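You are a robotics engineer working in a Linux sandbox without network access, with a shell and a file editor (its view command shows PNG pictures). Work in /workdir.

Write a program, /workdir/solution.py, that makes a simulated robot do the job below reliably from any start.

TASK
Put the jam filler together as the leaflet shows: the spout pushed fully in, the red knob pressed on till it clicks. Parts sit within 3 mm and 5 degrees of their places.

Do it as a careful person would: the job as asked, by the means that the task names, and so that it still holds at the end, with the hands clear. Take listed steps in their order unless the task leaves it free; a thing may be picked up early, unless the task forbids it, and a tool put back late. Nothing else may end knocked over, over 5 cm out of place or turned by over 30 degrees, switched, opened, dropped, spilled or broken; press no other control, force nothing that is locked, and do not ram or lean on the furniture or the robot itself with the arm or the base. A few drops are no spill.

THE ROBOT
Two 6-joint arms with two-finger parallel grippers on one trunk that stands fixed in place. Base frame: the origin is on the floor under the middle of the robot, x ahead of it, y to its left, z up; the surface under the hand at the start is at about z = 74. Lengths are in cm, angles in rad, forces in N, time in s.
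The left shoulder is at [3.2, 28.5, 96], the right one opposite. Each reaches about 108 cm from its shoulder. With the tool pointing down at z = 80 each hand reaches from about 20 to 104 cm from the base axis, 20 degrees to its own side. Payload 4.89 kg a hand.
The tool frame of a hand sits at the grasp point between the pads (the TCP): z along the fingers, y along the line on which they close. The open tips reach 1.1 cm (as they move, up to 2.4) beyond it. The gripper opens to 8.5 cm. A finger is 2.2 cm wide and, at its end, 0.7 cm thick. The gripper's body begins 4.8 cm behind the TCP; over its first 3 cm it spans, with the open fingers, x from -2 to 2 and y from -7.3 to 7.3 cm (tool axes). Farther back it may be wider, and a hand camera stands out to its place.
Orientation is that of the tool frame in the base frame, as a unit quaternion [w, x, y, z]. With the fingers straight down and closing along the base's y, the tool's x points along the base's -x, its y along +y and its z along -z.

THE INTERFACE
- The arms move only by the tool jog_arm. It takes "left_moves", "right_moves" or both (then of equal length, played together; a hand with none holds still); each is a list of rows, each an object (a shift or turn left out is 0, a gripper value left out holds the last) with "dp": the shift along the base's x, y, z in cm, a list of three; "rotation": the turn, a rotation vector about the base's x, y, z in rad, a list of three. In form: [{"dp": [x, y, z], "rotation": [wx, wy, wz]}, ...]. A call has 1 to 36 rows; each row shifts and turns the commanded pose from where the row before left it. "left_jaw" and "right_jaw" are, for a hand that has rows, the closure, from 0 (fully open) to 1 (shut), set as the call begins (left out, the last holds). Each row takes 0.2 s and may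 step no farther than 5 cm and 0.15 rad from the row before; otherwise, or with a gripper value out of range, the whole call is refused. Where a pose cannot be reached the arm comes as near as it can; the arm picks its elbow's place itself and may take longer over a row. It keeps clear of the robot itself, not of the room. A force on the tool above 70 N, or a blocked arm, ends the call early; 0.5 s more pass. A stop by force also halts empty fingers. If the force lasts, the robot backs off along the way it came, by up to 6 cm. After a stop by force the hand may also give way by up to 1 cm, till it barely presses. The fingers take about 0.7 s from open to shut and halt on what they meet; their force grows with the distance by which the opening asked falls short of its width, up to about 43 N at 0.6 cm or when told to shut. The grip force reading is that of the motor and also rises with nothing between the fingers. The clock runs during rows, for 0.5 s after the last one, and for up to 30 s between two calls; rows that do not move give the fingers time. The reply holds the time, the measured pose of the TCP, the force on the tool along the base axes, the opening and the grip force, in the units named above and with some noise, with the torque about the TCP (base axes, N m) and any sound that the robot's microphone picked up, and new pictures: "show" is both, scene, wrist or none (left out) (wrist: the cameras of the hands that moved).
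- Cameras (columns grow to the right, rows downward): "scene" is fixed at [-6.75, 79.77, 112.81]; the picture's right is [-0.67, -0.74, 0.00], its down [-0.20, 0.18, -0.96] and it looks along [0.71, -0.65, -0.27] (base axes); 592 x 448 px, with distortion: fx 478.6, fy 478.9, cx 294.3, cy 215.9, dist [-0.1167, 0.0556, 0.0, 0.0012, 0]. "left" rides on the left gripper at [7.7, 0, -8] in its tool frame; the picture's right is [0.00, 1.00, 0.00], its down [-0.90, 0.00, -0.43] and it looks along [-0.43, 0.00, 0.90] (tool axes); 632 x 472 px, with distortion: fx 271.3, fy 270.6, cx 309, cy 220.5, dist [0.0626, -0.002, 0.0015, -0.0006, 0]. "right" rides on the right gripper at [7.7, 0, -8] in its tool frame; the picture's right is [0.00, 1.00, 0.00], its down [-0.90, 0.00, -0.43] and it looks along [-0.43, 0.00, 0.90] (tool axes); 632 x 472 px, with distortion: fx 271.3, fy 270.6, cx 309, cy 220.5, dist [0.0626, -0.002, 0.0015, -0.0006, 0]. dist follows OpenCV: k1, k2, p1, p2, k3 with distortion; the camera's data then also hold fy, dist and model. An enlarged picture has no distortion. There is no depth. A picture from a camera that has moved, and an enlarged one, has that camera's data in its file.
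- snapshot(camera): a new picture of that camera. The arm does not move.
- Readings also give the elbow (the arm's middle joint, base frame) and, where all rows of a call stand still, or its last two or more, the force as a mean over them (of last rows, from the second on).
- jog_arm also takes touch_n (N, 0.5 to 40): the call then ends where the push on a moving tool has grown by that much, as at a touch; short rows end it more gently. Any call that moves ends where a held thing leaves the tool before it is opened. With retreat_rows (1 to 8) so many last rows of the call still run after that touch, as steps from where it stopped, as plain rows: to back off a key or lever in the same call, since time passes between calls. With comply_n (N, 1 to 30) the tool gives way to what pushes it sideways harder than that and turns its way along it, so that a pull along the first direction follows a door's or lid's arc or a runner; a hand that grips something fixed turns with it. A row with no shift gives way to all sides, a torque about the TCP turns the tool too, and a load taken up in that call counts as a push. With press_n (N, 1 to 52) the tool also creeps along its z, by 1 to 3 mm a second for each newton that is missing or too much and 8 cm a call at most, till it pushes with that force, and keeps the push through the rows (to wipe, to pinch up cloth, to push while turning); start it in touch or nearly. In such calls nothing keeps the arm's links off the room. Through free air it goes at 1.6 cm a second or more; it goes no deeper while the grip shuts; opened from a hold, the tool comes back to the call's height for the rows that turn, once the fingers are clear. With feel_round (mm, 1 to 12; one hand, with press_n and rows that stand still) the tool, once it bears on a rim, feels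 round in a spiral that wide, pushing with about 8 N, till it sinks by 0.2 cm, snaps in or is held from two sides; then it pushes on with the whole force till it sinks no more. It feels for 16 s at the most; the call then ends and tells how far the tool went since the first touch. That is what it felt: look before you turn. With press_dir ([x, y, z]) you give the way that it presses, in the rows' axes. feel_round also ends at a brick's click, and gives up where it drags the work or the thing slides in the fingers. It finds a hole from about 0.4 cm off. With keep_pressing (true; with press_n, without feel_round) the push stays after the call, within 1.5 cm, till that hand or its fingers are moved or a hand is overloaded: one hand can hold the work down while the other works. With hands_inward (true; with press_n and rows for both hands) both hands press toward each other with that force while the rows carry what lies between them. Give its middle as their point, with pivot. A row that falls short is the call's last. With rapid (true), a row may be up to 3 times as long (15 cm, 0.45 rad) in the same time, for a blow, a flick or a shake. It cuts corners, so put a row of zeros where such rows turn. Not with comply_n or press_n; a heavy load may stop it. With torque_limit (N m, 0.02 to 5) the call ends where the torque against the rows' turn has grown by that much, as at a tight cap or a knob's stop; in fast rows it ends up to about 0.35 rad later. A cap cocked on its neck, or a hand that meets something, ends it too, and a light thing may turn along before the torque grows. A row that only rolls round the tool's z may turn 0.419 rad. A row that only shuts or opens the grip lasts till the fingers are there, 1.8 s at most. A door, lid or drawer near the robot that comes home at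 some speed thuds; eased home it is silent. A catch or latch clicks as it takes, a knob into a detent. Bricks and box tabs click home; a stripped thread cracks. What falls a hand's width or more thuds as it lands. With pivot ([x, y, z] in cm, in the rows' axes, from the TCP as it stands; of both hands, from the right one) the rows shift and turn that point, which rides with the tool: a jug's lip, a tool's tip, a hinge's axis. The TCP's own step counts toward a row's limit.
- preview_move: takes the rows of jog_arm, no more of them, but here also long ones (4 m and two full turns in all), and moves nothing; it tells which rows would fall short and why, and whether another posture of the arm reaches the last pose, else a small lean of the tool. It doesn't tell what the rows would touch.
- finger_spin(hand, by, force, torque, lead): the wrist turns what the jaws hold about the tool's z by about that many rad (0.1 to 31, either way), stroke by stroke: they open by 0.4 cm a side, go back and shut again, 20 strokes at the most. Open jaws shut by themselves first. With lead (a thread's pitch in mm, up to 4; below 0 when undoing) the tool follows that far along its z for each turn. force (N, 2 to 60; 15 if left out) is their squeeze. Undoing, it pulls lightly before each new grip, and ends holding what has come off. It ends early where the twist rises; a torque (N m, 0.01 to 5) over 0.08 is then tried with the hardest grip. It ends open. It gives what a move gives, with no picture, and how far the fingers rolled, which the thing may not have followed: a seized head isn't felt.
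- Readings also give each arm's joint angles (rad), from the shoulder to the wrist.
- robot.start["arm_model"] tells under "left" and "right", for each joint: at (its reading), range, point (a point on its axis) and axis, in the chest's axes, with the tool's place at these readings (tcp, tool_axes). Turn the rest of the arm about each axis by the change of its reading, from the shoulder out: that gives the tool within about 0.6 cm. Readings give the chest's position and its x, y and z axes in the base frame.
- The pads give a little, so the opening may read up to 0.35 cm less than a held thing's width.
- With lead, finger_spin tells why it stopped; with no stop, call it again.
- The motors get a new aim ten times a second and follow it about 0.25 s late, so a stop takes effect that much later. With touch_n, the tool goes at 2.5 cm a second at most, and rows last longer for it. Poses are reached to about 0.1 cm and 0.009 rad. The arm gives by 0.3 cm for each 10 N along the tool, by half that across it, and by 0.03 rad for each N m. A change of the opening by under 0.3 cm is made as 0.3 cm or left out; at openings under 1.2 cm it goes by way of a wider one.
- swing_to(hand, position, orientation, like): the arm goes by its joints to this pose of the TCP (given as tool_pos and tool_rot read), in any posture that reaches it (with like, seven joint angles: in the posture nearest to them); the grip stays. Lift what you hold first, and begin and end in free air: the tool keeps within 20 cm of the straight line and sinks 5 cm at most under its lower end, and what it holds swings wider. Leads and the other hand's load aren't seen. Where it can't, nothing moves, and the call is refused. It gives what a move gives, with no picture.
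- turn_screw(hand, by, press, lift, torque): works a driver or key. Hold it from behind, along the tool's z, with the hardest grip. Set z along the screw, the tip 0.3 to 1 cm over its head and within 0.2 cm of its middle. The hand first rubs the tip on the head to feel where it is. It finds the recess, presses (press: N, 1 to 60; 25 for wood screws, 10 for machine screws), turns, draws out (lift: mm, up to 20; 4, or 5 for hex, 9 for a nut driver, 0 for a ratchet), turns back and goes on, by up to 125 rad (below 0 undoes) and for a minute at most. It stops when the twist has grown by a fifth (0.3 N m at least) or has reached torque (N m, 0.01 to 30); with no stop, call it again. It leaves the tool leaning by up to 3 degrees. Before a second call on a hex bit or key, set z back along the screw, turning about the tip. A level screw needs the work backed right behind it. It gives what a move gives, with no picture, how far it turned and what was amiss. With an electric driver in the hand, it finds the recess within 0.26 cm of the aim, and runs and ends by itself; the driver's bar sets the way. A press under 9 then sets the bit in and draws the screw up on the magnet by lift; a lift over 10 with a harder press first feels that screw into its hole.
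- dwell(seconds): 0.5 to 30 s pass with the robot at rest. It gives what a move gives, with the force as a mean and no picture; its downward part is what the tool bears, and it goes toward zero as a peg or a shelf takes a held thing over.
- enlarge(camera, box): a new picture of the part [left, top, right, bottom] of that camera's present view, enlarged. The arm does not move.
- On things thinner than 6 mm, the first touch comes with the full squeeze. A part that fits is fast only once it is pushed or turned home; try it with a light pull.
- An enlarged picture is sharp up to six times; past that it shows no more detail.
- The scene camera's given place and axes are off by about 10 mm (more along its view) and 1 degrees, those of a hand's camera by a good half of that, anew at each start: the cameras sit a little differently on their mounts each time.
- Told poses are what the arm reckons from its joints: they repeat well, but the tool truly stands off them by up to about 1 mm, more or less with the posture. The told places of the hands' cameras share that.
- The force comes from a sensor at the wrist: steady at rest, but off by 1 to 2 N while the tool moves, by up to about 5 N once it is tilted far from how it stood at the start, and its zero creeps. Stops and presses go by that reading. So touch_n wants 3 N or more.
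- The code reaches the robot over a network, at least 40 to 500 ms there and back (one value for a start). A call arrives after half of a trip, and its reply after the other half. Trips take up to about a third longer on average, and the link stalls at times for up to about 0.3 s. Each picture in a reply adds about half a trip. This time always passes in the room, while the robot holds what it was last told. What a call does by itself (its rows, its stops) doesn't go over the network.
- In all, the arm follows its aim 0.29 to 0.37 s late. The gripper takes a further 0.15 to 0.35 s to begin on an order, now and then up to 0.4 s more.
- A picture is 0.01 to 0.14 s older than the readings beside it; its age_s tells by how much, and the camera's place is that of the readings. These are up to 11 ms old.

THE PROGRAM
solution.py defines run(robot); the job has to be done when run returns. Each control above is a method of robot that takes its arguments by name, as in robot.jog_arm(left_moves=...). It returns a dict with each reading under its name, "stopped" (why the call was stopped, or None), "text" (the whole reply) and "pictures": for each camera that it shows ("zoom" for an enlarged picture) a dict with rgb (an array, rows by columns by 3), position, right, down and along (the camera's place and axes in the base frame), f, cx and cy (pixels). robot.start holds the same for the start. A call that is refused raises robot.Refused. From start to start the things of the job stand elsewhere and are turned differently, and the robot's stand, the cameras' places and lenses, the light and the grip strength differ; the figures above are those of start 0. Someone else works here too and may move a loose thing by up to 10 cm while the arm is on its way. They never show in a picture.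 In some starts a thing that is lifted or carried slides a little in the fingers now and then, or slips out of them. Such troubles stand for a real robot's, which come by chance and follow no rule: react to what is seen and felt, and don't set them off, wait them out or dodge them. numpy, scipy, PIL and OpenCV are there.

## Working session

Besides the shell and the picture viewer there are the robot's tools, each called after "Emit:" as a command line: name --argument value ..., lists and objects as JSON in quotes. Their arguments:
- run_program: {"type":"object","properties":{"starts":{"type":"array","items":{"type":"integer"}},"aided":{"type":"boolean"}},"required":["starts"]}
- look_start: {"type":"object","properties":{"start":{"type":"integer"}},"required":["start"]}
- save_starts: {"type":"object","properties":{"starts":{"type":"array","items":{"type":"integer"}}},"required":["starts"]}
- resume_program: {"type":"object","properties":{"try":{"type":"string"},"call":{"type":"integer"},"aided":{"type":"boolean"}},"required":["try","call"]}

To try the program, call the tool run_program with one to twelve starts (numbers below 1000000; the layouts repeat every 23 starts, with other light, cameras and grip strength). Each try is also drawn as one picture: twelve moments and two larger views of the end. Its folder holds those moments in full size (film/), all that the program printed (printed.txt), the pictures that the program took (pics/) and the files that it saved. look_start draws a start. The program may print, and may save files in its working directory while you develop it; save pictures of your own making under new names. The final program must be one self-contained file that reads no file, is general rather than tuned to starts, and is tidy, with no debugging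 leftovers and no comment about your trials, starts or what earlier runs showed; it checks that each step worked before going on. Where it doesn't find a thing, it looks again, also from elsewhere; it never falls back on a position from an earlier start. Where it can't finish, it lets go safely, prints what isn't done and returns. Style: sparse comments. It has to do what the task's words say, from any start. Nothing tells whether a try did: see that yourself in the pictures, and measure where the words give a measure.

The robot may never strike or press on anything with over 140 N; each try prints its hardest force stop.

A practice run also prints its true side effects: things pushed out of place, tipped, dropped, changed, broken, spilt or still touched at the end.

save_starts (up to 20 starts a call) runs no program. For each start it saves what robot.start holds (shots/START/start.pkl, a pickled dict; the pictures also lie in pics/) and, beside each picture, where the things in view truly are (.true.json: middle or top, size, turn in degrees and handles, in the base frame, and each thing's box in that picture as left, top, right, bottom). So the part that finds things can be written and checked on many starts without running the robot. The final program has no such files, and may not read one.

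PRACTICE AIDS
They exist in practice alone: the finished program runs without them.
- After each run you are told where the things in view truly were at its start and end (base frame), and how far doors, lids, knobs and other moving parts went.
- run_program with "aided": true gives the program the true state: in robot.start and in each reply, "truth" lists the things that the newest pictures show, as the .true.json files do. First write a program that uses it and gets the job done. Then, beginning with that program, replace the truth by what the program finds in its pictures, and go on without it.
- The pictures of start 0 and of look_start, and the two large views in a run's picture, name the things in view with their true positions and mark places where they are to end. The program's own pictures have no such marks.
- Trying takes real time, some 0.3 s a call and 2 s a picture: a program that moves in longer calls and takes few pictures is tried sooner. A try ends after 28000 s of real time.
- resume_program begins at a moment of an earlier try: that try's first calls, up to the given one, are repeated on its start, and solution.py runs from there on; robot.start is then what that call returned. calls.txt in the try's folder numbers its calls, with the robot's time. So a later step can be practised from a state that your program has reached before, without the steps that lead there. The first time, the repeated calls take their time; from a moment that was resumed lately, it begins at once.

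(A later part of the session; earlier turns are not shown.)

```bash
cd /workdir; cat dev/p2_view.py dev/p3_things.py
```

```text
# ---------------------------------------------------------------- pictures and edge fitting

def in_sight(points, eye, blinds, depth=0.025):
    seen = np.ones(len(points), bool)
    for shape, T in blinds:
        into = inverse(T)
        seen[seen] = ~hidden(shape, apply(into, points[seen]), apply(into, eye), depth)
    return seen


class View:
    """An enlarged picture, its camera and the things that may block its sight."""

    def __init__(self, picture, mount=np.eye(4), blinds=()):
        self.rgb = np.ascontiguousarray(picture["rgb"])
        self.f, self.c = picture["f"], vec(picture["cx"], picture["cy"])
        self.told = self.camera(picture)
        self.size = vec(*self.rgb.shape[1::-1])
        self.blinds, self.screens = list(blinds), []
        self.slack = (0.08, 0.08, 0.25)
        self.remount(mount)
        smooth = cv2.GaussianBlur(self.rgb.astype(np.float32), (0, 0), 0.9)
        gx, gy = (cv2.Scharr(smooth, -1, *d, scale=1 / 32) for d in ((1, 0), (0, 1)))
        self.tensor = np.dstack([(a * b).sum(2) for a, b in ((gx, gx), (gx, gy), (gy, gy))])
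        self.grain = max(1.0, np.sqrt(np.percentile(self.tensor[..., 0] + self.tensor[..., 2], 40)))

    @staticmethod
    def camera(picture):
        axes = np.column_stack([picture["right"], picture["down"], picture["along"]])
        return frame(picture["position"], rotation(rotvec(axes)))

    def remount(self, mount):
        self.T = self.told @ mount
        self.eye, self.R = self.T[:3, 3], self.T[:3, :3]

    def slide(self, d):
        self.T, self.slack = shifted(self.T, d), (0.03, 0.03, 0.25)
        self.eye, self.blinds = self.T[:3, 3], [(shape, shifted(T, d)) for shape, T in self.blinds]

    def project(self, points):
        q = (points - self.eye) @ self.R
        return q[..., :2] / np.maximum(q[..., 2:], 1e-3) * self.f + self.c

    def ray(self, pixels):
        q = (np.asarray(pixels, float) - self.c) / self.f
        return unit(np.concatenate([q, np.ones_like(q[..., :1])], -1) @ self.R.T)

    def on_level(self, pixels, z):
        ray = self.ray(pixels)
        return self.eye + ray * (z - self.eye[2]) / np.minimum(ray[..., 2:], -1e-3)

    def scale(self, point):
        """Pixels per cm at a point."""
        return self.f / max((point - self.eye) @ self.R[:, 2], 1.0)

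    def sees(self, points, margin=3):
        uv = self.project(points)
        ok = ((uv > margin) & (uv < self.size - margin - 1)).all(1)
        ok[ok] = in_sight(points[ok], self.eye, self.blinds + self.screens)
        return ok

    def outline(self, shape, T, step):
        """The visible edge points of a shape, their pixels, and their normals in the picture."""
        eye = apply(inverse(T), self.eye)
        points, tangents = shape.edges(eye, step)
        keep = ~hidden(shape, points, eye)
        points, tangents = apply(T, points[keep]), tangents[keep] @ T[:3, :3].T
        keep = self.sees(points) & (np.abs((unit(points - self.eye) * tangents).sum(1)) < 0.97)
        points, tangents = points[keep], tangents[keep]
        uv = self.project(points)
        return points, uv, unit(self.project(points + 0.01 * tangents) - uv)[:, ::-1] * (1, -1)

    def sample(self, image, uv):
        return cv2.remap(image, uv.astype(np.float32), None, cv2.INTER_LINEAR)

    def busy(self):
        """How clearly each pixel lies on an edge, from 0 to 1."""
        excess = np.maximum(np.sqrt(self.tensor[..., 0] + self.tensor[..., 2]) / self.grain - 1.8, 0)
        return excess / (excess + 2)

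    def directions(self, blur):
        """The edges' normals as double-angle vectors, blurred."""
        xx, xy, yy = np.moveaxis(self.tensor, 2, 0)
        field = np.dstack([xx - yy, 2 * xy]) * (self.busy / (xx + yy + 1e-6))[..., None]
        return cv2.GaussianBlur(field, (0, 0), blur) * np.hypot(blur, 2)

    def crossings(self, uv, normals, reach):
        """Strength and exact offset of the picture's edges along each normal, for each pixel."""
        offsets = np.arange(-reach - 1, reach + 2)
        J = self.sample(self.tensor, uv[:, None] + offsets[:, None] * normals[:, None])
        nx, ny = normals[:, :1], normals[:, 1:]
        energy = np.maximum(J[..., 0] * nx * nx + 2 * J[..., 1] * nx * ny + J[..., 2] * ny * ny, 0)
        aligned = np.clip((energy / (J[..., 0] + J[..., 2] + 1e-6) - 0.72) / 0.18, 0, 1)[:, 1:-1]
        m = np.sqrt(energy) / self.grain
        a, b, c = m[:, :-2], m[:, 1:-1], m[:, 2:]
        excess = np.maximum(b - 1.2, 0)
        strength = ((b >= a) & (b > c)) * aligned * excess / (excess + 1.0)
        return strength, offsets[1:-1] + np.clip(0.5 * (a - c) / np.minimum(a - 2 * b + c, -1e-6), -0.5, 0.5)

    def slopes(self, points, normals, centre):
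        """Pixels that each point moves along its normal for a shift, and a turn about centre."""
        q = (points - self.eye) @ self.R
        n = normals * self.f / q[:, 2:]
        g = np.column_stack([n, -(n * q[:, :2]).sum(1) / q[:, 2]]) @ self.R.T
        return np.hstack([g, np.cross(points - centre, g)])


class Camera:
    """A camera on a carrier; mount is how it truly sits, as against what the robot tells."""

    def __init__(self, robot, name, carrier):
        picture = robot.start["pictures"][name]
        self.robot, self.name = robot, name
        self.lens, self.mount = inverse(carrier) @ View.camera(picture), np.eye(4)
        self.focal, self.middle = picture["f"], vec(picture["cx"], picture["cy"])
        self.size = vec(*picture["rgb"].shape[1::-1])

    def picture(self, carrier, blinds, point=None, radius=None):
        """An enlarged picture round a point, or the whole view."""
        half, centre = self.size / 2, self.size / 2
        if point is not None:
            q = apply(inverse(carrier @ self.lens @ self.mount), point)
            q[2] = max(q[2], 3.0)
            half = self.size * np.clip(self.focal * radius * length(q) / q[2] ** 2 / self.size[1], 1 / 12, 0.5)
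            centre = np.clip(self.middle + self.focal * q[:2] / q[2], half, self.size - half)
        box = [int(round(v)) for v in (*(centre - half), *(centre + half))]
        return View(self.robot.enlarge(camera=self.name, box=box)["pictures"]["zoom"], self.mount, blinds)


def widen(strength, sigma):
    out = strength.copy()
    for k in range(1, min(int(2.3 * sigma) + 1, strength.shape[1])):
        w = np.exp(-0.5 * (k / sigma) ** 2)
        np.maximum(out[:, k:], w * strength[:, :-k], out=out[:, k:])
        np.maximum(out[:, :-k], w * strength[:, k:], out=out[:, :-k])
    return out


def shares(uv, cell):
    """Weights by which edges that fall together in the picture count only once."""
    return 1 / np.maximum(1 - ((uv[:, None] - uv) ** 2).sum(2) / cell ** 2, 0).sum(1)


class Fit:
    """The pose near T at which a shape's edges best meet those of the views.

    The columns of freedom are the shifts and turns (about the shape's centre) that may be
    expected. With slack, each view may also be off a little on its own. The score is the
    share of the edges that are met, beyond chance.
    """

    def __init__(self, shape, T, views, freedom, points=260, slack=False):
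        self.shape, self.T, self.views = shape, T, views
        self.step = getattr(shape, "spacing", shape.radius) * 26 / points
        owners = np.repeat(np.arange(len(views) * slack), 3)
        self.freedom = np.hstack([freedom, np.zeros((6, len(owners)))])
        owners = np.r_[np.full(freedom.shape[1], -1), owners]
        self.moved, self.slips = np.zeros(len(owners)), np.zeros((len(views), 3, len(owners)))
        for i, view in enumerate(views if slack else ()):
            self.slips[i][:, owners == i] = along(view.eye, self.centre - view.eye)[:3, :3] * view.slack
        for scale in (1.0, 0.3):
            self.search(np.where(owners < 0, scale, 0.4), range(len(views)))
        for i in range(len(views) * slack):
            self.search(1.5 * (owners == i), [i])
        for sigma in (1.6, 1.0):
            self.polish(sigma)

    @property
    def centre(self):
        return apply(self.T, self.shape.centre)

    def move(self, d):
        self.T = nudged(self.T, self.freedom @ d, self.centre)
        self.moved += d

    def measure(self, scales, which):
        """How each visible edge point moves with the pose, and which edges of the pictures lie across it."""
        traces, slopes = [], []
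        for view, slip in ((self.views[i], self.slips[i]) for i in which):
            points, uv, normals = view.outline(self.shape, shifted(self.T, slip @ self.moved), self.step)
            if len(points) >= 8:
                J = view.slopes(points, normals, self.centre)
                slopes.append(J @ self.freedom + J[:, :3] @ slip)
                traces.append((view, uv, normals))
        if not traces:
            return None
        J = np.vstack(slopes)
        spread = length(J * scales)
        reach = int(np.clip(2.5 * spread.max(), 9, 90))
        strength, offset = zip(*(view.crossings(uv, normals, reach) for view, uv, normals in traces))
        weights = [shares(uv, 1.3 * self.step * view.scale(self.centre)) for view, uv, _ in traces]
        return J, np.vstack(strength), np.vstack(offset), spread.mean(), weights

    def search(self, scales, which):
        data = self.measure(scales, which)
        if data is None:
            return
        J, strength, _, spread, weights = data
        J, weights = J.astype(np.float32), np.concatenate(weights, dtype=np.float32)
        rows, width = np.arange(len(J)) * strength.shape[1], strength.shape[1]
        cloud = RNG.normal(size=(700, J.shape[1])) * scales
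        cloud[0] = 0
        for stage in range(6):
            sigma = max(1.1, 0.22 * spread * 0.62 ** stage)
            table = widen(strength, sigma)
            table -= 0.7 * cv2.blur(table, (2 * int(4 * sigma) + 1, 1))
            table[:, [0, -1]] = 0
            index = np.clip((cloud.astype(np.float32) @ J.T + width / 2).astype(np.int32), 0, width - 1)
            merit = table.ravel()[index + rows] @ weights / weights.sum() - 0.002 * ((cloud + self.moved) ** 2).sum(1)
            best = cloud[np.argsort(-merit)[:30]]
            stir = (best[RNG.integers(30, size=320)] - best[RNG.integers(30, size=320)]) * 0.45
            stir += RNG.normal(size=stir.shape) * 0.12 * scales * 0.62 ** stage
            cloud = np.vstack([best, best[RNG.integers(30, size=320) ** 2 // 30] + stir])
        self.move(best[0])

    def polish(self, sigma):
        data = self.measure(0, range(len(self.views)))
        if data is None:
            self.score, self.scores, self.count = 0.0, [], 0
            return
        J, strength, offset, _, weights = data
        d = np.zeros(len(self.moved))
        for _ in range(8):
            miss = offset - (J @ d)[:, None]
            pull = strength * np.exp(-0.5 * (miss / sigma) ** 2)
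            pick = np.arange(len(J)), pull.argmax(1)
            w = pull[pick]
            H = J.T @ (J * w[:, None]) + np.eye(len(d))
            d += np.linalg.solve(H, J.T @ (w * miss[pick]) - self.moved - d)
        self.move(d)
        chance = widen(strength, sigma).mean(1)
        met = (w - chance) / (1 - chance)
        self.score, self.count = np.average(met, weights=np.concatenate(weights)), len(met)
        parts = np.split(met, np.cumsum([len(some) for some in weights])[:-1])
        self.scores = [np.average(part, weights=some) for part, some in zip(parts, weights)]


def freedom(shift, tilt=0.0, spin=0.0, axis=Z):
    """Expected shifts (cm, along the base axes), tilt of an axis and spin about it (degrees)."""
    B = np.zeros((6, 6))
    B[:3, :3] = np.diag(np.broadcast_to(shift, 3))
    B[3:, 3:] = along((0, 0, 0), axis)[:3, :3] * np.radians([tilt, tilt, spin])
    return B[:, B.any(0)]


# ---------------------------------------------------------------- the things of the job

def cylinder(radius, low, high):
    return Lathe([(0, low), (radius, low), (radius, high), (0, high)])


# Parts have z along their axis, from the end that is fitted first; the ball has its middle at 0.
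SHAPES = {
    "ball": Lathe([(0.8 * np.sin(a) * (a < 3.1), -0.8 * np.cos(a)) for a in np.linspace(0, np.pi, 19)]),
    "spring": Lathe([(0.85, 0), (1.05, 0), (1.05, 3.2), (0.85, 3.2)]),
    "plunger": Lathe([(0, 0), (0.9, 0), (1.03, 0.15), (1.03, 2), (0.6, 2), (0.6, 11.4), (0.4, 11.4),
                      (0.4, 12.48), (0.28, 12.6), (0, 12.6)]),
    "hopper": Lathe([(1.65, 0), (2.06, 0), (2.06, 1.8), (5.12, 5.5), (5.12, 8), (4.84, 8), (4.84, 5.5),
                     (1.65, 1.75)]),
    "cover": Lathe([(0.65, 0), (4.6, 0), (4.6, 0.7), (5.3, 0.7), (5.3, 1), (1.3, 1), (1.3, 2.7), (1.2, 2.8),
                    (0.65, 2.8)]),
    "knob": Lathe([(0.55, 0), (1.09, 0), (1.52, 0.6), (1.8, 1.12), (1.8, 2.1), (1.6, 2.53), (0.82, 3.1),
                   (0, 3.1), (0, 1.3), (0.42, 1.3), (0.42, 0.13)], crease=44),
    "spout": Lathe([(0, 0), (0.45, 0), (0.6, 0.17), (0.6, 1.8), (1.05, 1.8), (1.15, 1.9), (1.15, 3.9),
                    (1.05, 4), (0.42, 4), (0.42, 7.9), (0.3, 8.4), (0, 8.4)]),
}
LOOKS = {**SHAPES, "spring": Coil(0.925, 0.083, 3.2, 7, 0.85)}
RESTS = {"ball": (0,), "spring": (0, 90), "plunger": (88, 0), "hopper": (0, 61, 38, 180), "cover": (0, 160),
         "knob": (0, 137, 90, 180), "spout": (90,)}
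SKINS = {name: shape.surface(0.25 + shape.radius / 8) for name, shape in SHAPES.items()}

# The pump's and the board's frames lie on the board's top, on the pump's axis; the port faces -x.
PORT = along((0, 0, 4.7), -X)
BARREL = Body(
    Lathe([(0, 1.5), (2.9, 1.5), (2.9, 1.88), (2.6, 2.2), (2.6, 6.8), (2.4, 7), (1.6, 7), (1.6, 8.45),
           (1.45, 8.6), (1.25, 8.6), (1.1, 8.45), (1.1, 3.6), (0, 3.6)]),
    (Lathe([(0, 2), (1.2, 2), (1.2, 4.67), (0.8, 4.67), (0.62, 4.48), (0.62, 2.7), (0, 2.7)]), PORT))
PLATE = Block((-8.5, -7.5, 0.3), (5.5, 7.5, 1.45), 0.4)
PUMP = Body(*BARREL.shapes, PLATE)
BOARD = Body(
    Block((-17, -26, -1.2), (8, 26, 0), 1.0),
    (cylinder(1.5, 0, 1.3), frame((1, -18, 0))),
    (cylinder(0.75, 0, 1.3), frame((-11.5, 20, 0))),
    (cylinder(0.9, 0, 1.2), frame((-12, 13, 0))),
    (Lathe([(1.2, 0), (1.9, 0), (1.9, 2.2), (1.2, 2.2)]), frame((3, 12, 0))),
    Block((-14.75, 3.95, 0), (-12.25, 4.85, 2.15)),
    Block((-14.7, -1.45, 0), (-12.3, -0.55, 2.15)))
HOLDERS = {"ball": frame((-12, 13, 1.8)), "plunger": frame((3, 12, 0)), "spout": along((-13.5, 5.3, 2), -Y)}
SEATS = {"ball": frame(3.6 * Z), "spring": frame(3.6 * Z), "plunger": frame(6.8 * Z), "hopper": frame(7 * Z),
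         "cover": frame(14.3 * Z), "knob": frame(18.2 * Z), "spout": PORT @ frame(2.9 * Z)}
# Measured back from each seat: where a part meets what is already there, and where it may be let go.
ENTRIES = {"ball": (6.2,), "spring": (5,), "plunger": (1.8,), "hopper": (12.4, 1.6), "cover": (5.1,), "knob": (1.2,),
           "spout": (1.8,)}
RELEASES = {"ball": (5.7, 6.0, 6.3), "spring": (3.8, 4.1, 4.4), "plunger": (0,), "hopper": (0, 0.4, 0.8), "cover": (0,),
            "knob": (0.15,), "spout": (0,)}
STAND = Body(*PUMP.shapes, *BOARD.shapes)
SURFACE = 74.0
TABLE = Block((-21, -44, -40), (90, 110, -1.2))
TRAYS = Block((18.3, -47, -2), (60, 4.5, 3.4))
SURROUNDS = Body(TABLE, TRAYS, Block((23, 4.5, -2), (60, 110, 7)), Block((-150, -80, -80), (90, -54.5, 150)))
UNSEEN = Block((-21, -44, 0), (22, 40, 13))
LEAFLET = Body((Block((0, -21, 0), (0.3, 21, 30.4)), frame((-9.65, 0, 0.3), turn(Y, 30.5))),
               Block((-9.65, -21, 0), (9.65, 21, 0.3)))
LEAFLET_SOLID = Body(*LEAFLET.shapes, Block((-3, -16, 0), (9.6, 16, 11)), Block((1, -16, 11), (6.5, 16, 20)))


def clearance(obstacles, points, radii=0.0, enough=3.0):
    """The least gap between the obstacles and each row of spheres, up to enough."""
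    flat = points.reshape(-1, 3)
    radii = np.broadcast_to(radii, points.shape[:-1]).ravel()
    gap = np.full(len(flat), enough)
    low, high = flat - radii[:, None] - enough, flat + radii[:, None] + enough
    for body, T in obstacles:
        for shape, place in getattr(body, "shapes", [(body, np.eye(4))]):
            place = T @ place
            centre, half = apply(place, shape.centre), np.abs(place[:3, :3]) @ shape.half
            near = np.flatnonzero(low[:, 2] < centre[2] + half[2])
            near = near[((low[near] < centre + half) & (high[near] > centre - half)).all(1)]
            if len(near):
                gap[near] = np.minimum(gap[near], shape.distance(apply(inverse(place), flat[near])) - radii[near])
    return gap.reshape(points.shape[:-1]).min(-1)


class Room:
    """Where everything was last seen."""

    def __init__(self):
        self.board = self.pump = self.leaflet = None
        self.parts = {}
        self.surveyed = False

    def obstacles(self, skip=()):
        known = [(SURROUNDS, self.board), (BOARD, self.board), (PUMP, self.pump), (LEAFLET_SOLID, self.leaflet)]
        if not self.surveyed:
            known.append((UNSEEN, self.board))
        known += [(SHAPES[name], T) for name, T in self.parts.items() if name not in skip]
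        return [(shape, T) for shape, T in known if T is not None]

    def blinds(self, skip=()):
        known = [(BOARD, self.board), (PUMP, self.pump), (LEAFLET, self.leaflet)]
        known += [(SHAPES[name], T) for name, T in self.parts.items() if name not in skip and name != "spring"]
        return [(shape, T) for shape, T in known if T is not None and not (shape is PUMP and "pump" in skip)]

    def way_out(self, name, T):
        """The straight move that frees a part from where it is."""
        seat = self.pump @ SEATS[name]
        off = inverse(seat) @ T
        if length(off[:2, 3]) < 1.5 and -1 < off[2, 3] < 14 and off[2, 2] > 0.9:
            return seat[:3, 2] * max(ENTRIES[name][0] + 1.5 - off[2, 3], 2)
        lifts = np.outer((1.5, 2.5, 3.5, 5), Z)
        return lifts[clearance(self.obstacles((name,)), apply(T, SKINS[name]) + lifts[:, None], enough=1.0).argmax()]
```

```bash
cd /workdir; cat dev/p6_find.py dev/p7_plan.py
```

```text
# ---------------------------------------------------------------- finding things

# The least scores at which a fit counts as the part: in a wide view, and close up.
LIKELY = {"ball": 0.35, "plunger": 0.25, "spout": 0.15, "cover": 0.35, "knob": 0.35, "hopper": 0.3, "spring": 0.15}
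SURE = {"ball": 0.42, "plunger": 0.4, "spout": 0.34, "cover": 0.45, "knob": 0.35, "hopper": 0.32, "spring": 0.15}


def middle(name, T):
    return apply(T, SHAPES[name].centre)


def channels(view):
    return np.moveaxis(cv2.GaussianBlur(view.rgb.astype(np.float32), (0, 0), 1.0), 2, 0)


def redness(view):
    r, g, b = channels(view)
    return (r - np.maximum(g, b)) / (r + 25)


def best_of(fits):
    return max(fits, key=lambda fit: fit.score, default=None)


def find_by_plate(shape, views):
    """A shape that has the pump's red plate in it."""
    seeds = []
    for view in views:
        mask = cv2.morphologyEx((redness(view) > 0.36).astype(np.uint8), cv2.MORPH_OPEN, np.ones((3, 3)))
        for contour in cv2.findContours(mask, cv2.RETR_EXTERNAL, cv2.CHAIN_APPROX_SIMPLE)[0]:
            (x, y), sides, yaw = cv2.minAreaRect(view.on_level(contour[:, 0], SURFACE + 2.7)[:, :2].astype(np.float32))
            seeds.append((np.abs(np.subtract(sides, 14.5)).sum(), x, y, (yaw + 45) % 90 - 45))
    return best_of(Fit(shape, frame((x, y, SURFACE + 1.2), turn(Z, yaw)) @ frame(1.5 * X), views,
                       freedom((1.5, 1.5, 0.5), 0, 4), points=700) for miss, x, y, yaw in sorted(seeds)[:4] if miss < 12)


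def find_leaflet(views, board):
    seeds = (board @ frame((x, 51, -1.2), turn(Z, yaw)) for x in (-7, -3, 1) for yaw in (-4, 4))
    return best_of(Fit(LEAFLET, T, views, freedom((2, 1.5, 0), 0, 4), points=600) for T in seeds)


def calibrate(shots, pump):
    """The pump's pose and how each hand's camera sits on its mount, from (hand, view) pairs."""
    hands, mark = list({hand: 0 for hand, _ in shots}), vec(0, 0, 6.5)

    def misses(x):
        T, mounts = nudged(pump, np.r_[x[:3], 0, 0, x[3]], pump[:3, 3]), x[4:].reshape(-1, 6)
        found = [(mounts / np.repeat((0.45, 0.008), 3)).ravel()]
        for hand, view, seen in sightings:
            m = mounts[hands.index(hand)]
            expected = inverse(view.told @ frame(m[:3], rotation(m[3:]))) @ T
            miss, ray = apply(expected, mark) - apply(seen, mark), unit(apply(seen, mark))
            found += [(miss - 0.85 * (miss @ ray) * ray) / 0.03, difference(expected, seen)[3:] / 0.006]
        return np.concatenate(found)

    for reach in (0.8, 0.25):
        sightings = []
        for hand, view in shots:
            view.remount(hand.camera.mount)
            fit = Fit(BARREL, pump, [view], freedom(reach, 0, 2))
            fit = Fit(BARREL, fit.T, [view], freedom(0.15, 1, 1), points=500)
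            if fit.score > 0.25:
                sightings.append((hand, view, inverse(view.T) @ fit.T))
        if len(hands) < 2 or min(sum(hand is seer for seer, _, _ in sightings) for hand in hands) < 4:
            raise Trouble("too few clear views of the pump")
        x = least_squares(misses, np.zeros(4 + 6 * len(hands)), loss="soft_l1", f_scale=2).x
        pump = nudged(pump, np.r_[x[:3], 0, 0, x[3]], pump[:3, 3])
        for hand, m in zip(hands, x[4:].reshape(-1, 6)):
            hand.camera.mount = frame(m[:3], rotation(m[3:]))
    return pump


def tint(name, view, scale):
    """How well each pixel has the part's colour, or the spring's fine lines, from 0 to 1."""
    if name == "spring":
        disc = cv2.getStructuringElement(cv2.MORPH_ELLIPSE, (2 * int(scale / 4) + 3,) * 2)
        closed, opened = (cv2.morphologyEx(cv2.GaussianBlur(view.rgb, (0, 0), 0.6), how, disc)
                          for how in (cv2.MORPH_CLOSE, cv2.MORPH_OPEN))
        ripple = (closed - opened).max(2)
        return np.clip((ripple - 1.5 * np.median(ripple)) / 25, 0, 1)
    r, g, b = channels(view)
    high, low = np.maximum(np.maximum(r, g), b), np.minimum(np.minimum(r, g), b)
    if name == "ball":
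        return np.clip(((b - r) / (b + 15) - 0.15) / 0.15, 0, 1)
    if name == "knob":
        return np.clip((redness(view) - 0.25) / 0.15, 0, 1)
    if name == "spout":
        return np.clip(((g - b) / (g + 10) - 0.42) / 0.12, 0, 1)
    if name == "cover":
        return np.clip((0.36 - (high - low) / (high + 1)) / 0.1, 0, 1) * np.clip(low / 50 - 1, 0, 1)
    return np.ones_like(r)


def resting(name, tilt, yaw):
    """The pose of a part that lies on the plane z = 0 with its middle over the origin."""
    shape, R = SHAPES[name], turn(Z, yaw) @ turn(Y, tilt)
    r, h = shape.outline.T
    height = (r * np.sin(np.radians(tilt)) - (h - shape.centre[2]) * R[2, 2]).max()
    return frame(Z * height - R @ shape.centre, R)


def footings(room, name, step, near=None, within=0.0):
    """A grid of places on the table, the board and the pump's plate where a part might rest."""
    spots = np.stack(np.meshgrid(np.arange(-22, 22, step), np.arange(-44, 40, step), 0), -1).reshape(-1, 3)
    spots = apply(room.board, spots)
    if near is not None:
        spots = spots[length((spots - near)[:, :2]) < within]
    off_board = BOARD.shapes[0][0].distance(apply(inverse(room.board), spots) - 0.1 * Z)
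    off_plate = PLATE.distance(apply(inverse(room.pump), spots) + Z)
    overhang = 0.45 * SHAPES[name].half[0]
    return np.vstack([spots[off_board > 0] - 1.2 * Z, spots[(off_board < overhang) & (off_plate > 0)],
                      spots[off_plate < overhang] + 1.5 * Z])


def match(shape, T, spots, view, field):
    """How well the picture's edges run as the shape's would, in every direction, for T shifted to each spot."""
    middle = spots.mean(0)
    eye, step = apply(inverse(shifted(T, middle)), view.eye), getattr(shape, "spacing", shape.radius) / 5
    points, tangents = shape.edges(eye, step)
    keep = ~hidden(shape, points, eye)
    points, tangents = apply(T, points[keep]), tangents[keep] @ T[:3, :3].T
    uv = view.project(points + middle)
    dx, dy = unit(view.project(points + middle + 0.01 * tangents) - uv).T
    way = np.column_stack([dy * dy - dx * dx, -2 * dx * dy])
    groups = np.maximum(way @ vec((1, 0, -1, 0), (0, 1, 0, -1)), 0) ** 2
    groups *= shares(uv, 1.3 * step * view.scale(middle))[:, None]
    groups /= groups.sum(0) + 0.5
    q = ((spots - view.eye) @ view.R).astype(np.float32)[:, None] + (points @ view.R).astype(np.float32)
    found = view.sample(field, q[..., :2] * (np.float32(view.f) / q[..., 2:]) + view.c.astype(np.float32))
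    met = found.reshape(len(spots), -1) @ (way[:, :, None] * groups[:, None]).reshape(-1, 4).astype(np.float32)
    return met.mean(1) - 0.7 * met.std(1)


def search(name, views, room, near=None, within=0.0, count=6, enough=np.inf):
    """Fits of a part at its most promising places and resting poses, best first."""
    shape = SHAPES[name]
    step, lift = min(0.6, 0.12 * shape.radius + 0.1), Z * max(shape.half.min(), 1.3 * (name == "spring"))
    spots = footings(room, name, step, near, within)
    spots = spots[clearance(room.obstacles(skip=(name,)), (spots + lift)[:, None]) > 0.45 * lift[2]]
    seen, colour, fields = np.zeros((len(views), len(spots)), bool), np.zeros(len(spots)), []
    for view, sees in zip(views, seen):
        view.screens = room.blinds(skip=(name,))
        sees[:] = view.sees(spots + lift)
        scale = view.scale(spots[sees].mean(0)) if sees.any() else 10
        fields.append(view.directions(0.55 * step * scale))
        patch = int(1 + {"spout": 3, "spring": 1.5}.get(name, 1.2) * lift[2] * scale)
        column, row = view.project(spots[sees] + lift).astype(int).T
        colour[sees] += cv2.blur(tint(name, view, scale), (patch, patch))[row, column]
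    colour /= seen.sum(0) + 0.3
    keep = colour > {"spout": 0.12, "spring": 0.25}.get(name, 0.35)
    spots, seen, colour = spots[keep], seen[:, keep], colour[keep]
    tiles = np.floor((spots[:, :2] - (0 if near is None else near[:2] - 7)) / 14) @ (1, 100)
    fits = []
    for tilts in (RESTS[name][:1], RESTS[name][1:]):
        yaws = np.arange(0, 180 if name == "spring" else 360, 15 if shape.radius > 4 else 30)
        poses = [resting(name, tilt, yaw) for tilt in tilts for yaw in (yaws if tilt % 180 else (0,))]
        if not poses or not len(spots) or any(fit.score > enough for fit in fits):
            break
        merit = np.zeros((len(poses), len(spots)))
        for tile, (view, sees, field) in itertools.product(np.unique(tiles), zip(views, seen, fields)):
            some = np.flatnonzero((tiles == tile) & sees)
            for T, row in zip(poses, merit) if len(some) else ():
                row[some] += match(LOOKS[name], T, spots[some], view, field)
        merit = merit * (1 + colour) / (seen.sum(0) + 0.7) + colour * (name == "spring")
        axes = np.array([T[:3, 2] for T in poses])
        for _ in range(min(count, 2 + len(poses))):
            i, j = np.unravel_index(merit.argmax(), merit.shape)
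            if merit[i, j] <= 0:
                break
            close = length(spots - spots[j]) < 1 + 0.2 * shape.radius
            fits.append(refit(name, shifted(poses[i], spots[j]), views, room, 0.4, 7))
            fits[-1].rank = fits[-1].score + 2 * colour[close].max() * (name == "spring")
            merit[:, close] *= 0.8
            merit[np.ix_(axes @ axes[i] > 0.85, close)] = 0
    return sorted(fits, key=lambda fit: -fit.rank)


def refit(name, T, views, room, shift, tilt):
    for view in views:
        view.screens = room.blinds(skip=(name,))
    leeway = freedom(shift, tilt * (name != "ball"), 35 * (name == "spring"), T[:3, 2])
    return Fit(LOOKS[name], T, views, leeway, slack=len(views) < 3)


def identify(name, T, views, room):
    """The pose near T that explains the most edges of close views."""
    fits = [refit(name, T, views, room, 0.35, 6) for _ in range(2)]
    if views and (name == "spring" or best_of(fits).score < 1.3 * SURE[name]):
        fits += search(name, views, room, middle(name, T), 2.0, count=12)
    if name == "knob":
        centred = frame(-SHAPES[name].centre)
        fits += [refit(name, along(best_of(fits).centre, vec(*axis)) @ centred, views, room, 0.15, 16)
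                 for axis in itertools.product((-1, 0, 1), repeat=3) if any(axis)]
    for count in (4, 1, 0):
        fits.sort(key=lambda fit: (0.55 * SURE[name] - fit.score) * fit.count)
        fits += [refit(name, fit.T @ spin, views, room, 0.12, 4)
                 for fit in fits[:count] for spin in SPINS[::6 if name == "spring" else 36]]
    return fits[0]


def in_bore(name, view, pump):
    """Whether a look down the pump's bore shows the ball, dark against the wall, or the spring's coils."""
    seat, view.screens = pump @ SEATS[name], [(PUMP, pump)]
    far = 0.97 * unit((seat[:3, 3] - view.eye) * (1, 1, 0))
    wall = np.array([seat[:3, 3] + turn(Z, a) @ far + h * Z for a in range(-40, 41, 10) for h in np.arange(1.6, 3.2, 0.1)])

    def typical(image, points):
        points = points[view.sees(points)]
        if len(points) < 5:
            raise Trouble("there is no clear view down the bore")
        return np.median(view.sample(image.astype(np.float32), view.project(points)[None]))

    if name == "spring":
        return typical(tint(name, view, 0.6 * view.scale(wall[0])), wall) > 0.6
    red = channels(view)[0]
    return typical(red, apply(seat, SKINS[name][SKINS[name][:, 2] > 0.4])) < 0.55 * typical(red, wall - Z)


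# ---------------------------------------------------------------- choosing a grip

# Width, (height on the part, depth in the fingers) in order of liking, and leans of the tool from the axis.
GRIPS = {
    "ball": (1.6, ((0, 0.45),), (0,)),
    "spring": (2.1, ((2.3, 0.7), (2.3, 0.4), (2.3, 0.1)), (0, 10, 20, 30, 40, *range(50, 91, 5))),
    "plunger": (1.2, ((9.5, 1.3), (6.5, 1.0), (6.5, 0.4), (6.5, 0)), range(0, 91, 10)),
    "hopper": (4.12, ((0.6, 1.0), (0.6, 0.6)), range(60, 181, 10)),
    "cover": (2.6, ((2.05, 0.7), (2.1, 0.45)), range(0, 31, 10)),
    "knob": (3.6, ((1.6, 0.8), (1.6, 0.4), (1.9, 0.3)), range(0, 181, 10)),
    "spout": (2.3, ((3.4, 0.7), (3.3, 0.4)), range(40, 91, 10)),
}
SET_DOWN = {"ball": (), "spring": (0, 90), "plunger": (), "hopper": (0, 61), "cover": (0,), "knob": (0, 57, 90),
            "spout": (90,)}
SPINS = np.array([frame(R=turn(Z, a)) for a in range(0, 360, 10)])
FLIP = frame(3.2 * Z, turn(X, 180))


class Grip:
    """A way to hold a part, with one of its points that deep in the fingers; hold is its pose in the tool frame."""

    def __init__(self, name, width, point, depth, lean, spare, price):
        self.name, self.width, self.spare = name, width, spare
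        R = turn(Y, 180 - lean)
        self.hold = frame(Z * (fingertip(width) - depth) - R @ point, R)
        self.price = price + abs(lean) / 70 + 0.6 * (2 - spare)

    def fits(self):
        """Whether the fingers can come in round the part and close on it."""
        for opening, back in [(0.5, 0)] + [(self.spare, back) for back in (0, 1, 2, 4)]:
            _, points, radii = gripper(round(self.width + opening, 1))
            if (SHAPES[self.name].distance(apply(inverse(self.hold), points - back * Z)) - radii).min() < -0.05:
                return False
        return True


@functools.lru_cache(None)
def grips(name):
    width, places, leans = GRIPS[name]
    found = [Grip(name, width, height * Z, depth, sign * lean, spare, 0.4 * k)
             for k, (height, depth) in enumerate(places) for lean in leans for sign in (1, -1)[:1 + (lean > 0)]
             for spare in (2, 1)]
    if name == "hopper":
        found += [Grip(name, 0.4, vec(0, side, 8), 2 - abs(lean) / 65, lean, spare, 0)
                  for lean in range(-50, 51, 10) for side in (4.93, -4.93) for spare in (2, 1.2)]
    return sorted((grip for grip in found if grip.fits()), key=lambda grip: grip.price)


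def equivalents(name, T):
    """The poses in which a part looks the same as at T."""
    if name == "ball":
        return np.array([frame(T[:3, 3]) @ spin @ frame(R=turn(Y, lean)) for lean in (0, 15, -15, 30, -30)
                         for spin in SPINS])
    return np.vstack([along(end[:3, 3], end[:3, 2]) @ SPINS for end in [T] + [T @ FLIP] * (name == "spring")])


def rate(hand, name, T, width, spare, way):
    """A price for each tool pose, to be passed along way with the part and along the fingers without."""
    q, ok = hand.arm.joints(T)
    gap = np.where(ok, 3.0, -1.0)
    poses = [(shifted(T, share * way), width) for share in (0, 0.25, 0.6, 1)]
    poses += [(shifted(T, -back * T[:, :3, 2]), width + spare) for back in spare * RUN_UP * vec(0, 0.25, 0.6, 1)]
    strain = Arm.strain(q)
    for some, opening in poses:
        live = np.flatnonzero(gap > 0.07)
        if len(live):
            gap[live] = np.minimum(gap[live], hand.gaps(some[live], opening, (name,), alone=True))
            strain[live] = np.maximum(strain[live], Arm.strain(hand.arm.joints(some[live])[0]))
    price = strain + np.maximum(0.6 - gap, 0) + 0.8 * (1 + T[:, 2, 2]) + 0.05 * np.abs(q[:, 5])
    return np.where(gap > 0.07, price, np.inf)


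class Goal:
    """Poses for a part, each with a price, and the straight way by which it leaves them."""

    def __init__(self, poses, prices, way):
        self.poses, self.prices, self.way = np.array(poses), np.array(prices), way

    def ranked(self, hand, name, hold, width, spare=RELEASE_SPARE):
        """The tool poses and their prices, cheapest first."""
        T = self.poses @ inverse(frame(hold[:3, 3], bases(hold[:3, 2], np.cross(Y, hold[:3, 2]))))
        price = rate(hand, name, T, width, spare, self.way) + self.prices
        return T[price.argsort()], np.sort(price)

    def approach(self, hand):
        """Carry the load to where its straight way begins; gives the tool pose at the way's end."""
        poses, prices = self.ranked(hand, hand.load, hand.hold, hand.width)
        for T in poses[prices < np.inf][:12:2]:
            legs = hand.route(shifted(T, self.way), 300)
            if legs:
                hand.travel(shifted(T, self.way), legs)
                return T
        raise Trouble(f"no clear way for the {hand.load}")


def seat_goal(name, room):
    seat = room.pump @ SEATS[name]
    options = [(T, 0.3 * k) for k, lift in enumerate(RELEASES[name])
               for T in equivalents(name, seat @ frame(lift * Z)) if T[:3, 2] @ seat[:3, 2] > 0]
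    return Goal(*zip(*options), seat[:3, 2] * (ENTRIES[name][0] + 2.5 - RELEASES[name][0]))


def rest_goal(name, room):
    """The part's holder, and poses just over roomy places on the board; best those that face up or the robot."""
    options = [(T, 0.0) for T in equivalents(name, room.board @ HOLDERS[name])] if name in HOLDERS else []
    grid = Block((-13, -22, 0), (4, 22, 0)).grid(2.0)
    spots, edge = apply(room.board, grid), ((12.5, 26) - np.abs(grid[:, :2] + (4.5, 0))).min(1)
    others = [(Body(*BOARD.shapes[1:]), room.board)]
    others += [(shape, T) for shape, T in room.obstacles(skip=(name,)) if shape not in (BOARD, SURROUNDS)]
    for tilt, yaw in itertools.product(SET_DOWN[name], range(0, 360, 20)):
        T = resting(name, tilt, yaw)
        free = clearance(others, apply(T, SKINS[name][::3]) + spots[:, None], enough=5.0)
        free = np.minimum(free, edge - 0.5 * SHAPES[name].radius) + 0.3 * RNG.random(len(free))
        for _ in range(3):
            if free.max() > 1.3:
                price = angle(T[:3, 2], vec(-0.4, 0, 1)) / 25 + (5 - free.max()) / 4
                options += [(shifted(T, spots[free.argmax()] + 0.25 * Z) @ spin, price) for spin in SPINS[::18]]
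            free[length(spots - spots[free.argmax()]) < 7] = 0
    if not options:
        raise Trouble(f"no room to set the {name} down")
    return Goal(*zip(*options), 4 * Z)


def choose(name, hands, room, goal):
    """The best hand, grip and tool pose for taking a part to a goal, or None."""
    poses, lift = equivalents(name, room.parts[name]), room.way_out(name, room.parts[name])
    source, best, cheapest = Goal(poses, np.zeros(len(poses)), lift), None, np.inf
    for grip in grips(name):
        if grip.price + goal.prices.min() + 0.2 > cheapest:
            break
        for hand in hands:
            T, prices = source.ranked(hand, name, grip.hold, grip.width, grip.spare)
            if prices[0] + grip.price < cheapest:
                price = prices[0] + grip.price + goal.ranked(hand, name, grip.hold, grip.width)[1][0]
                if price < cheapest:
                    best, cheapest = (hand, grip, T[0]), price
    return best
```

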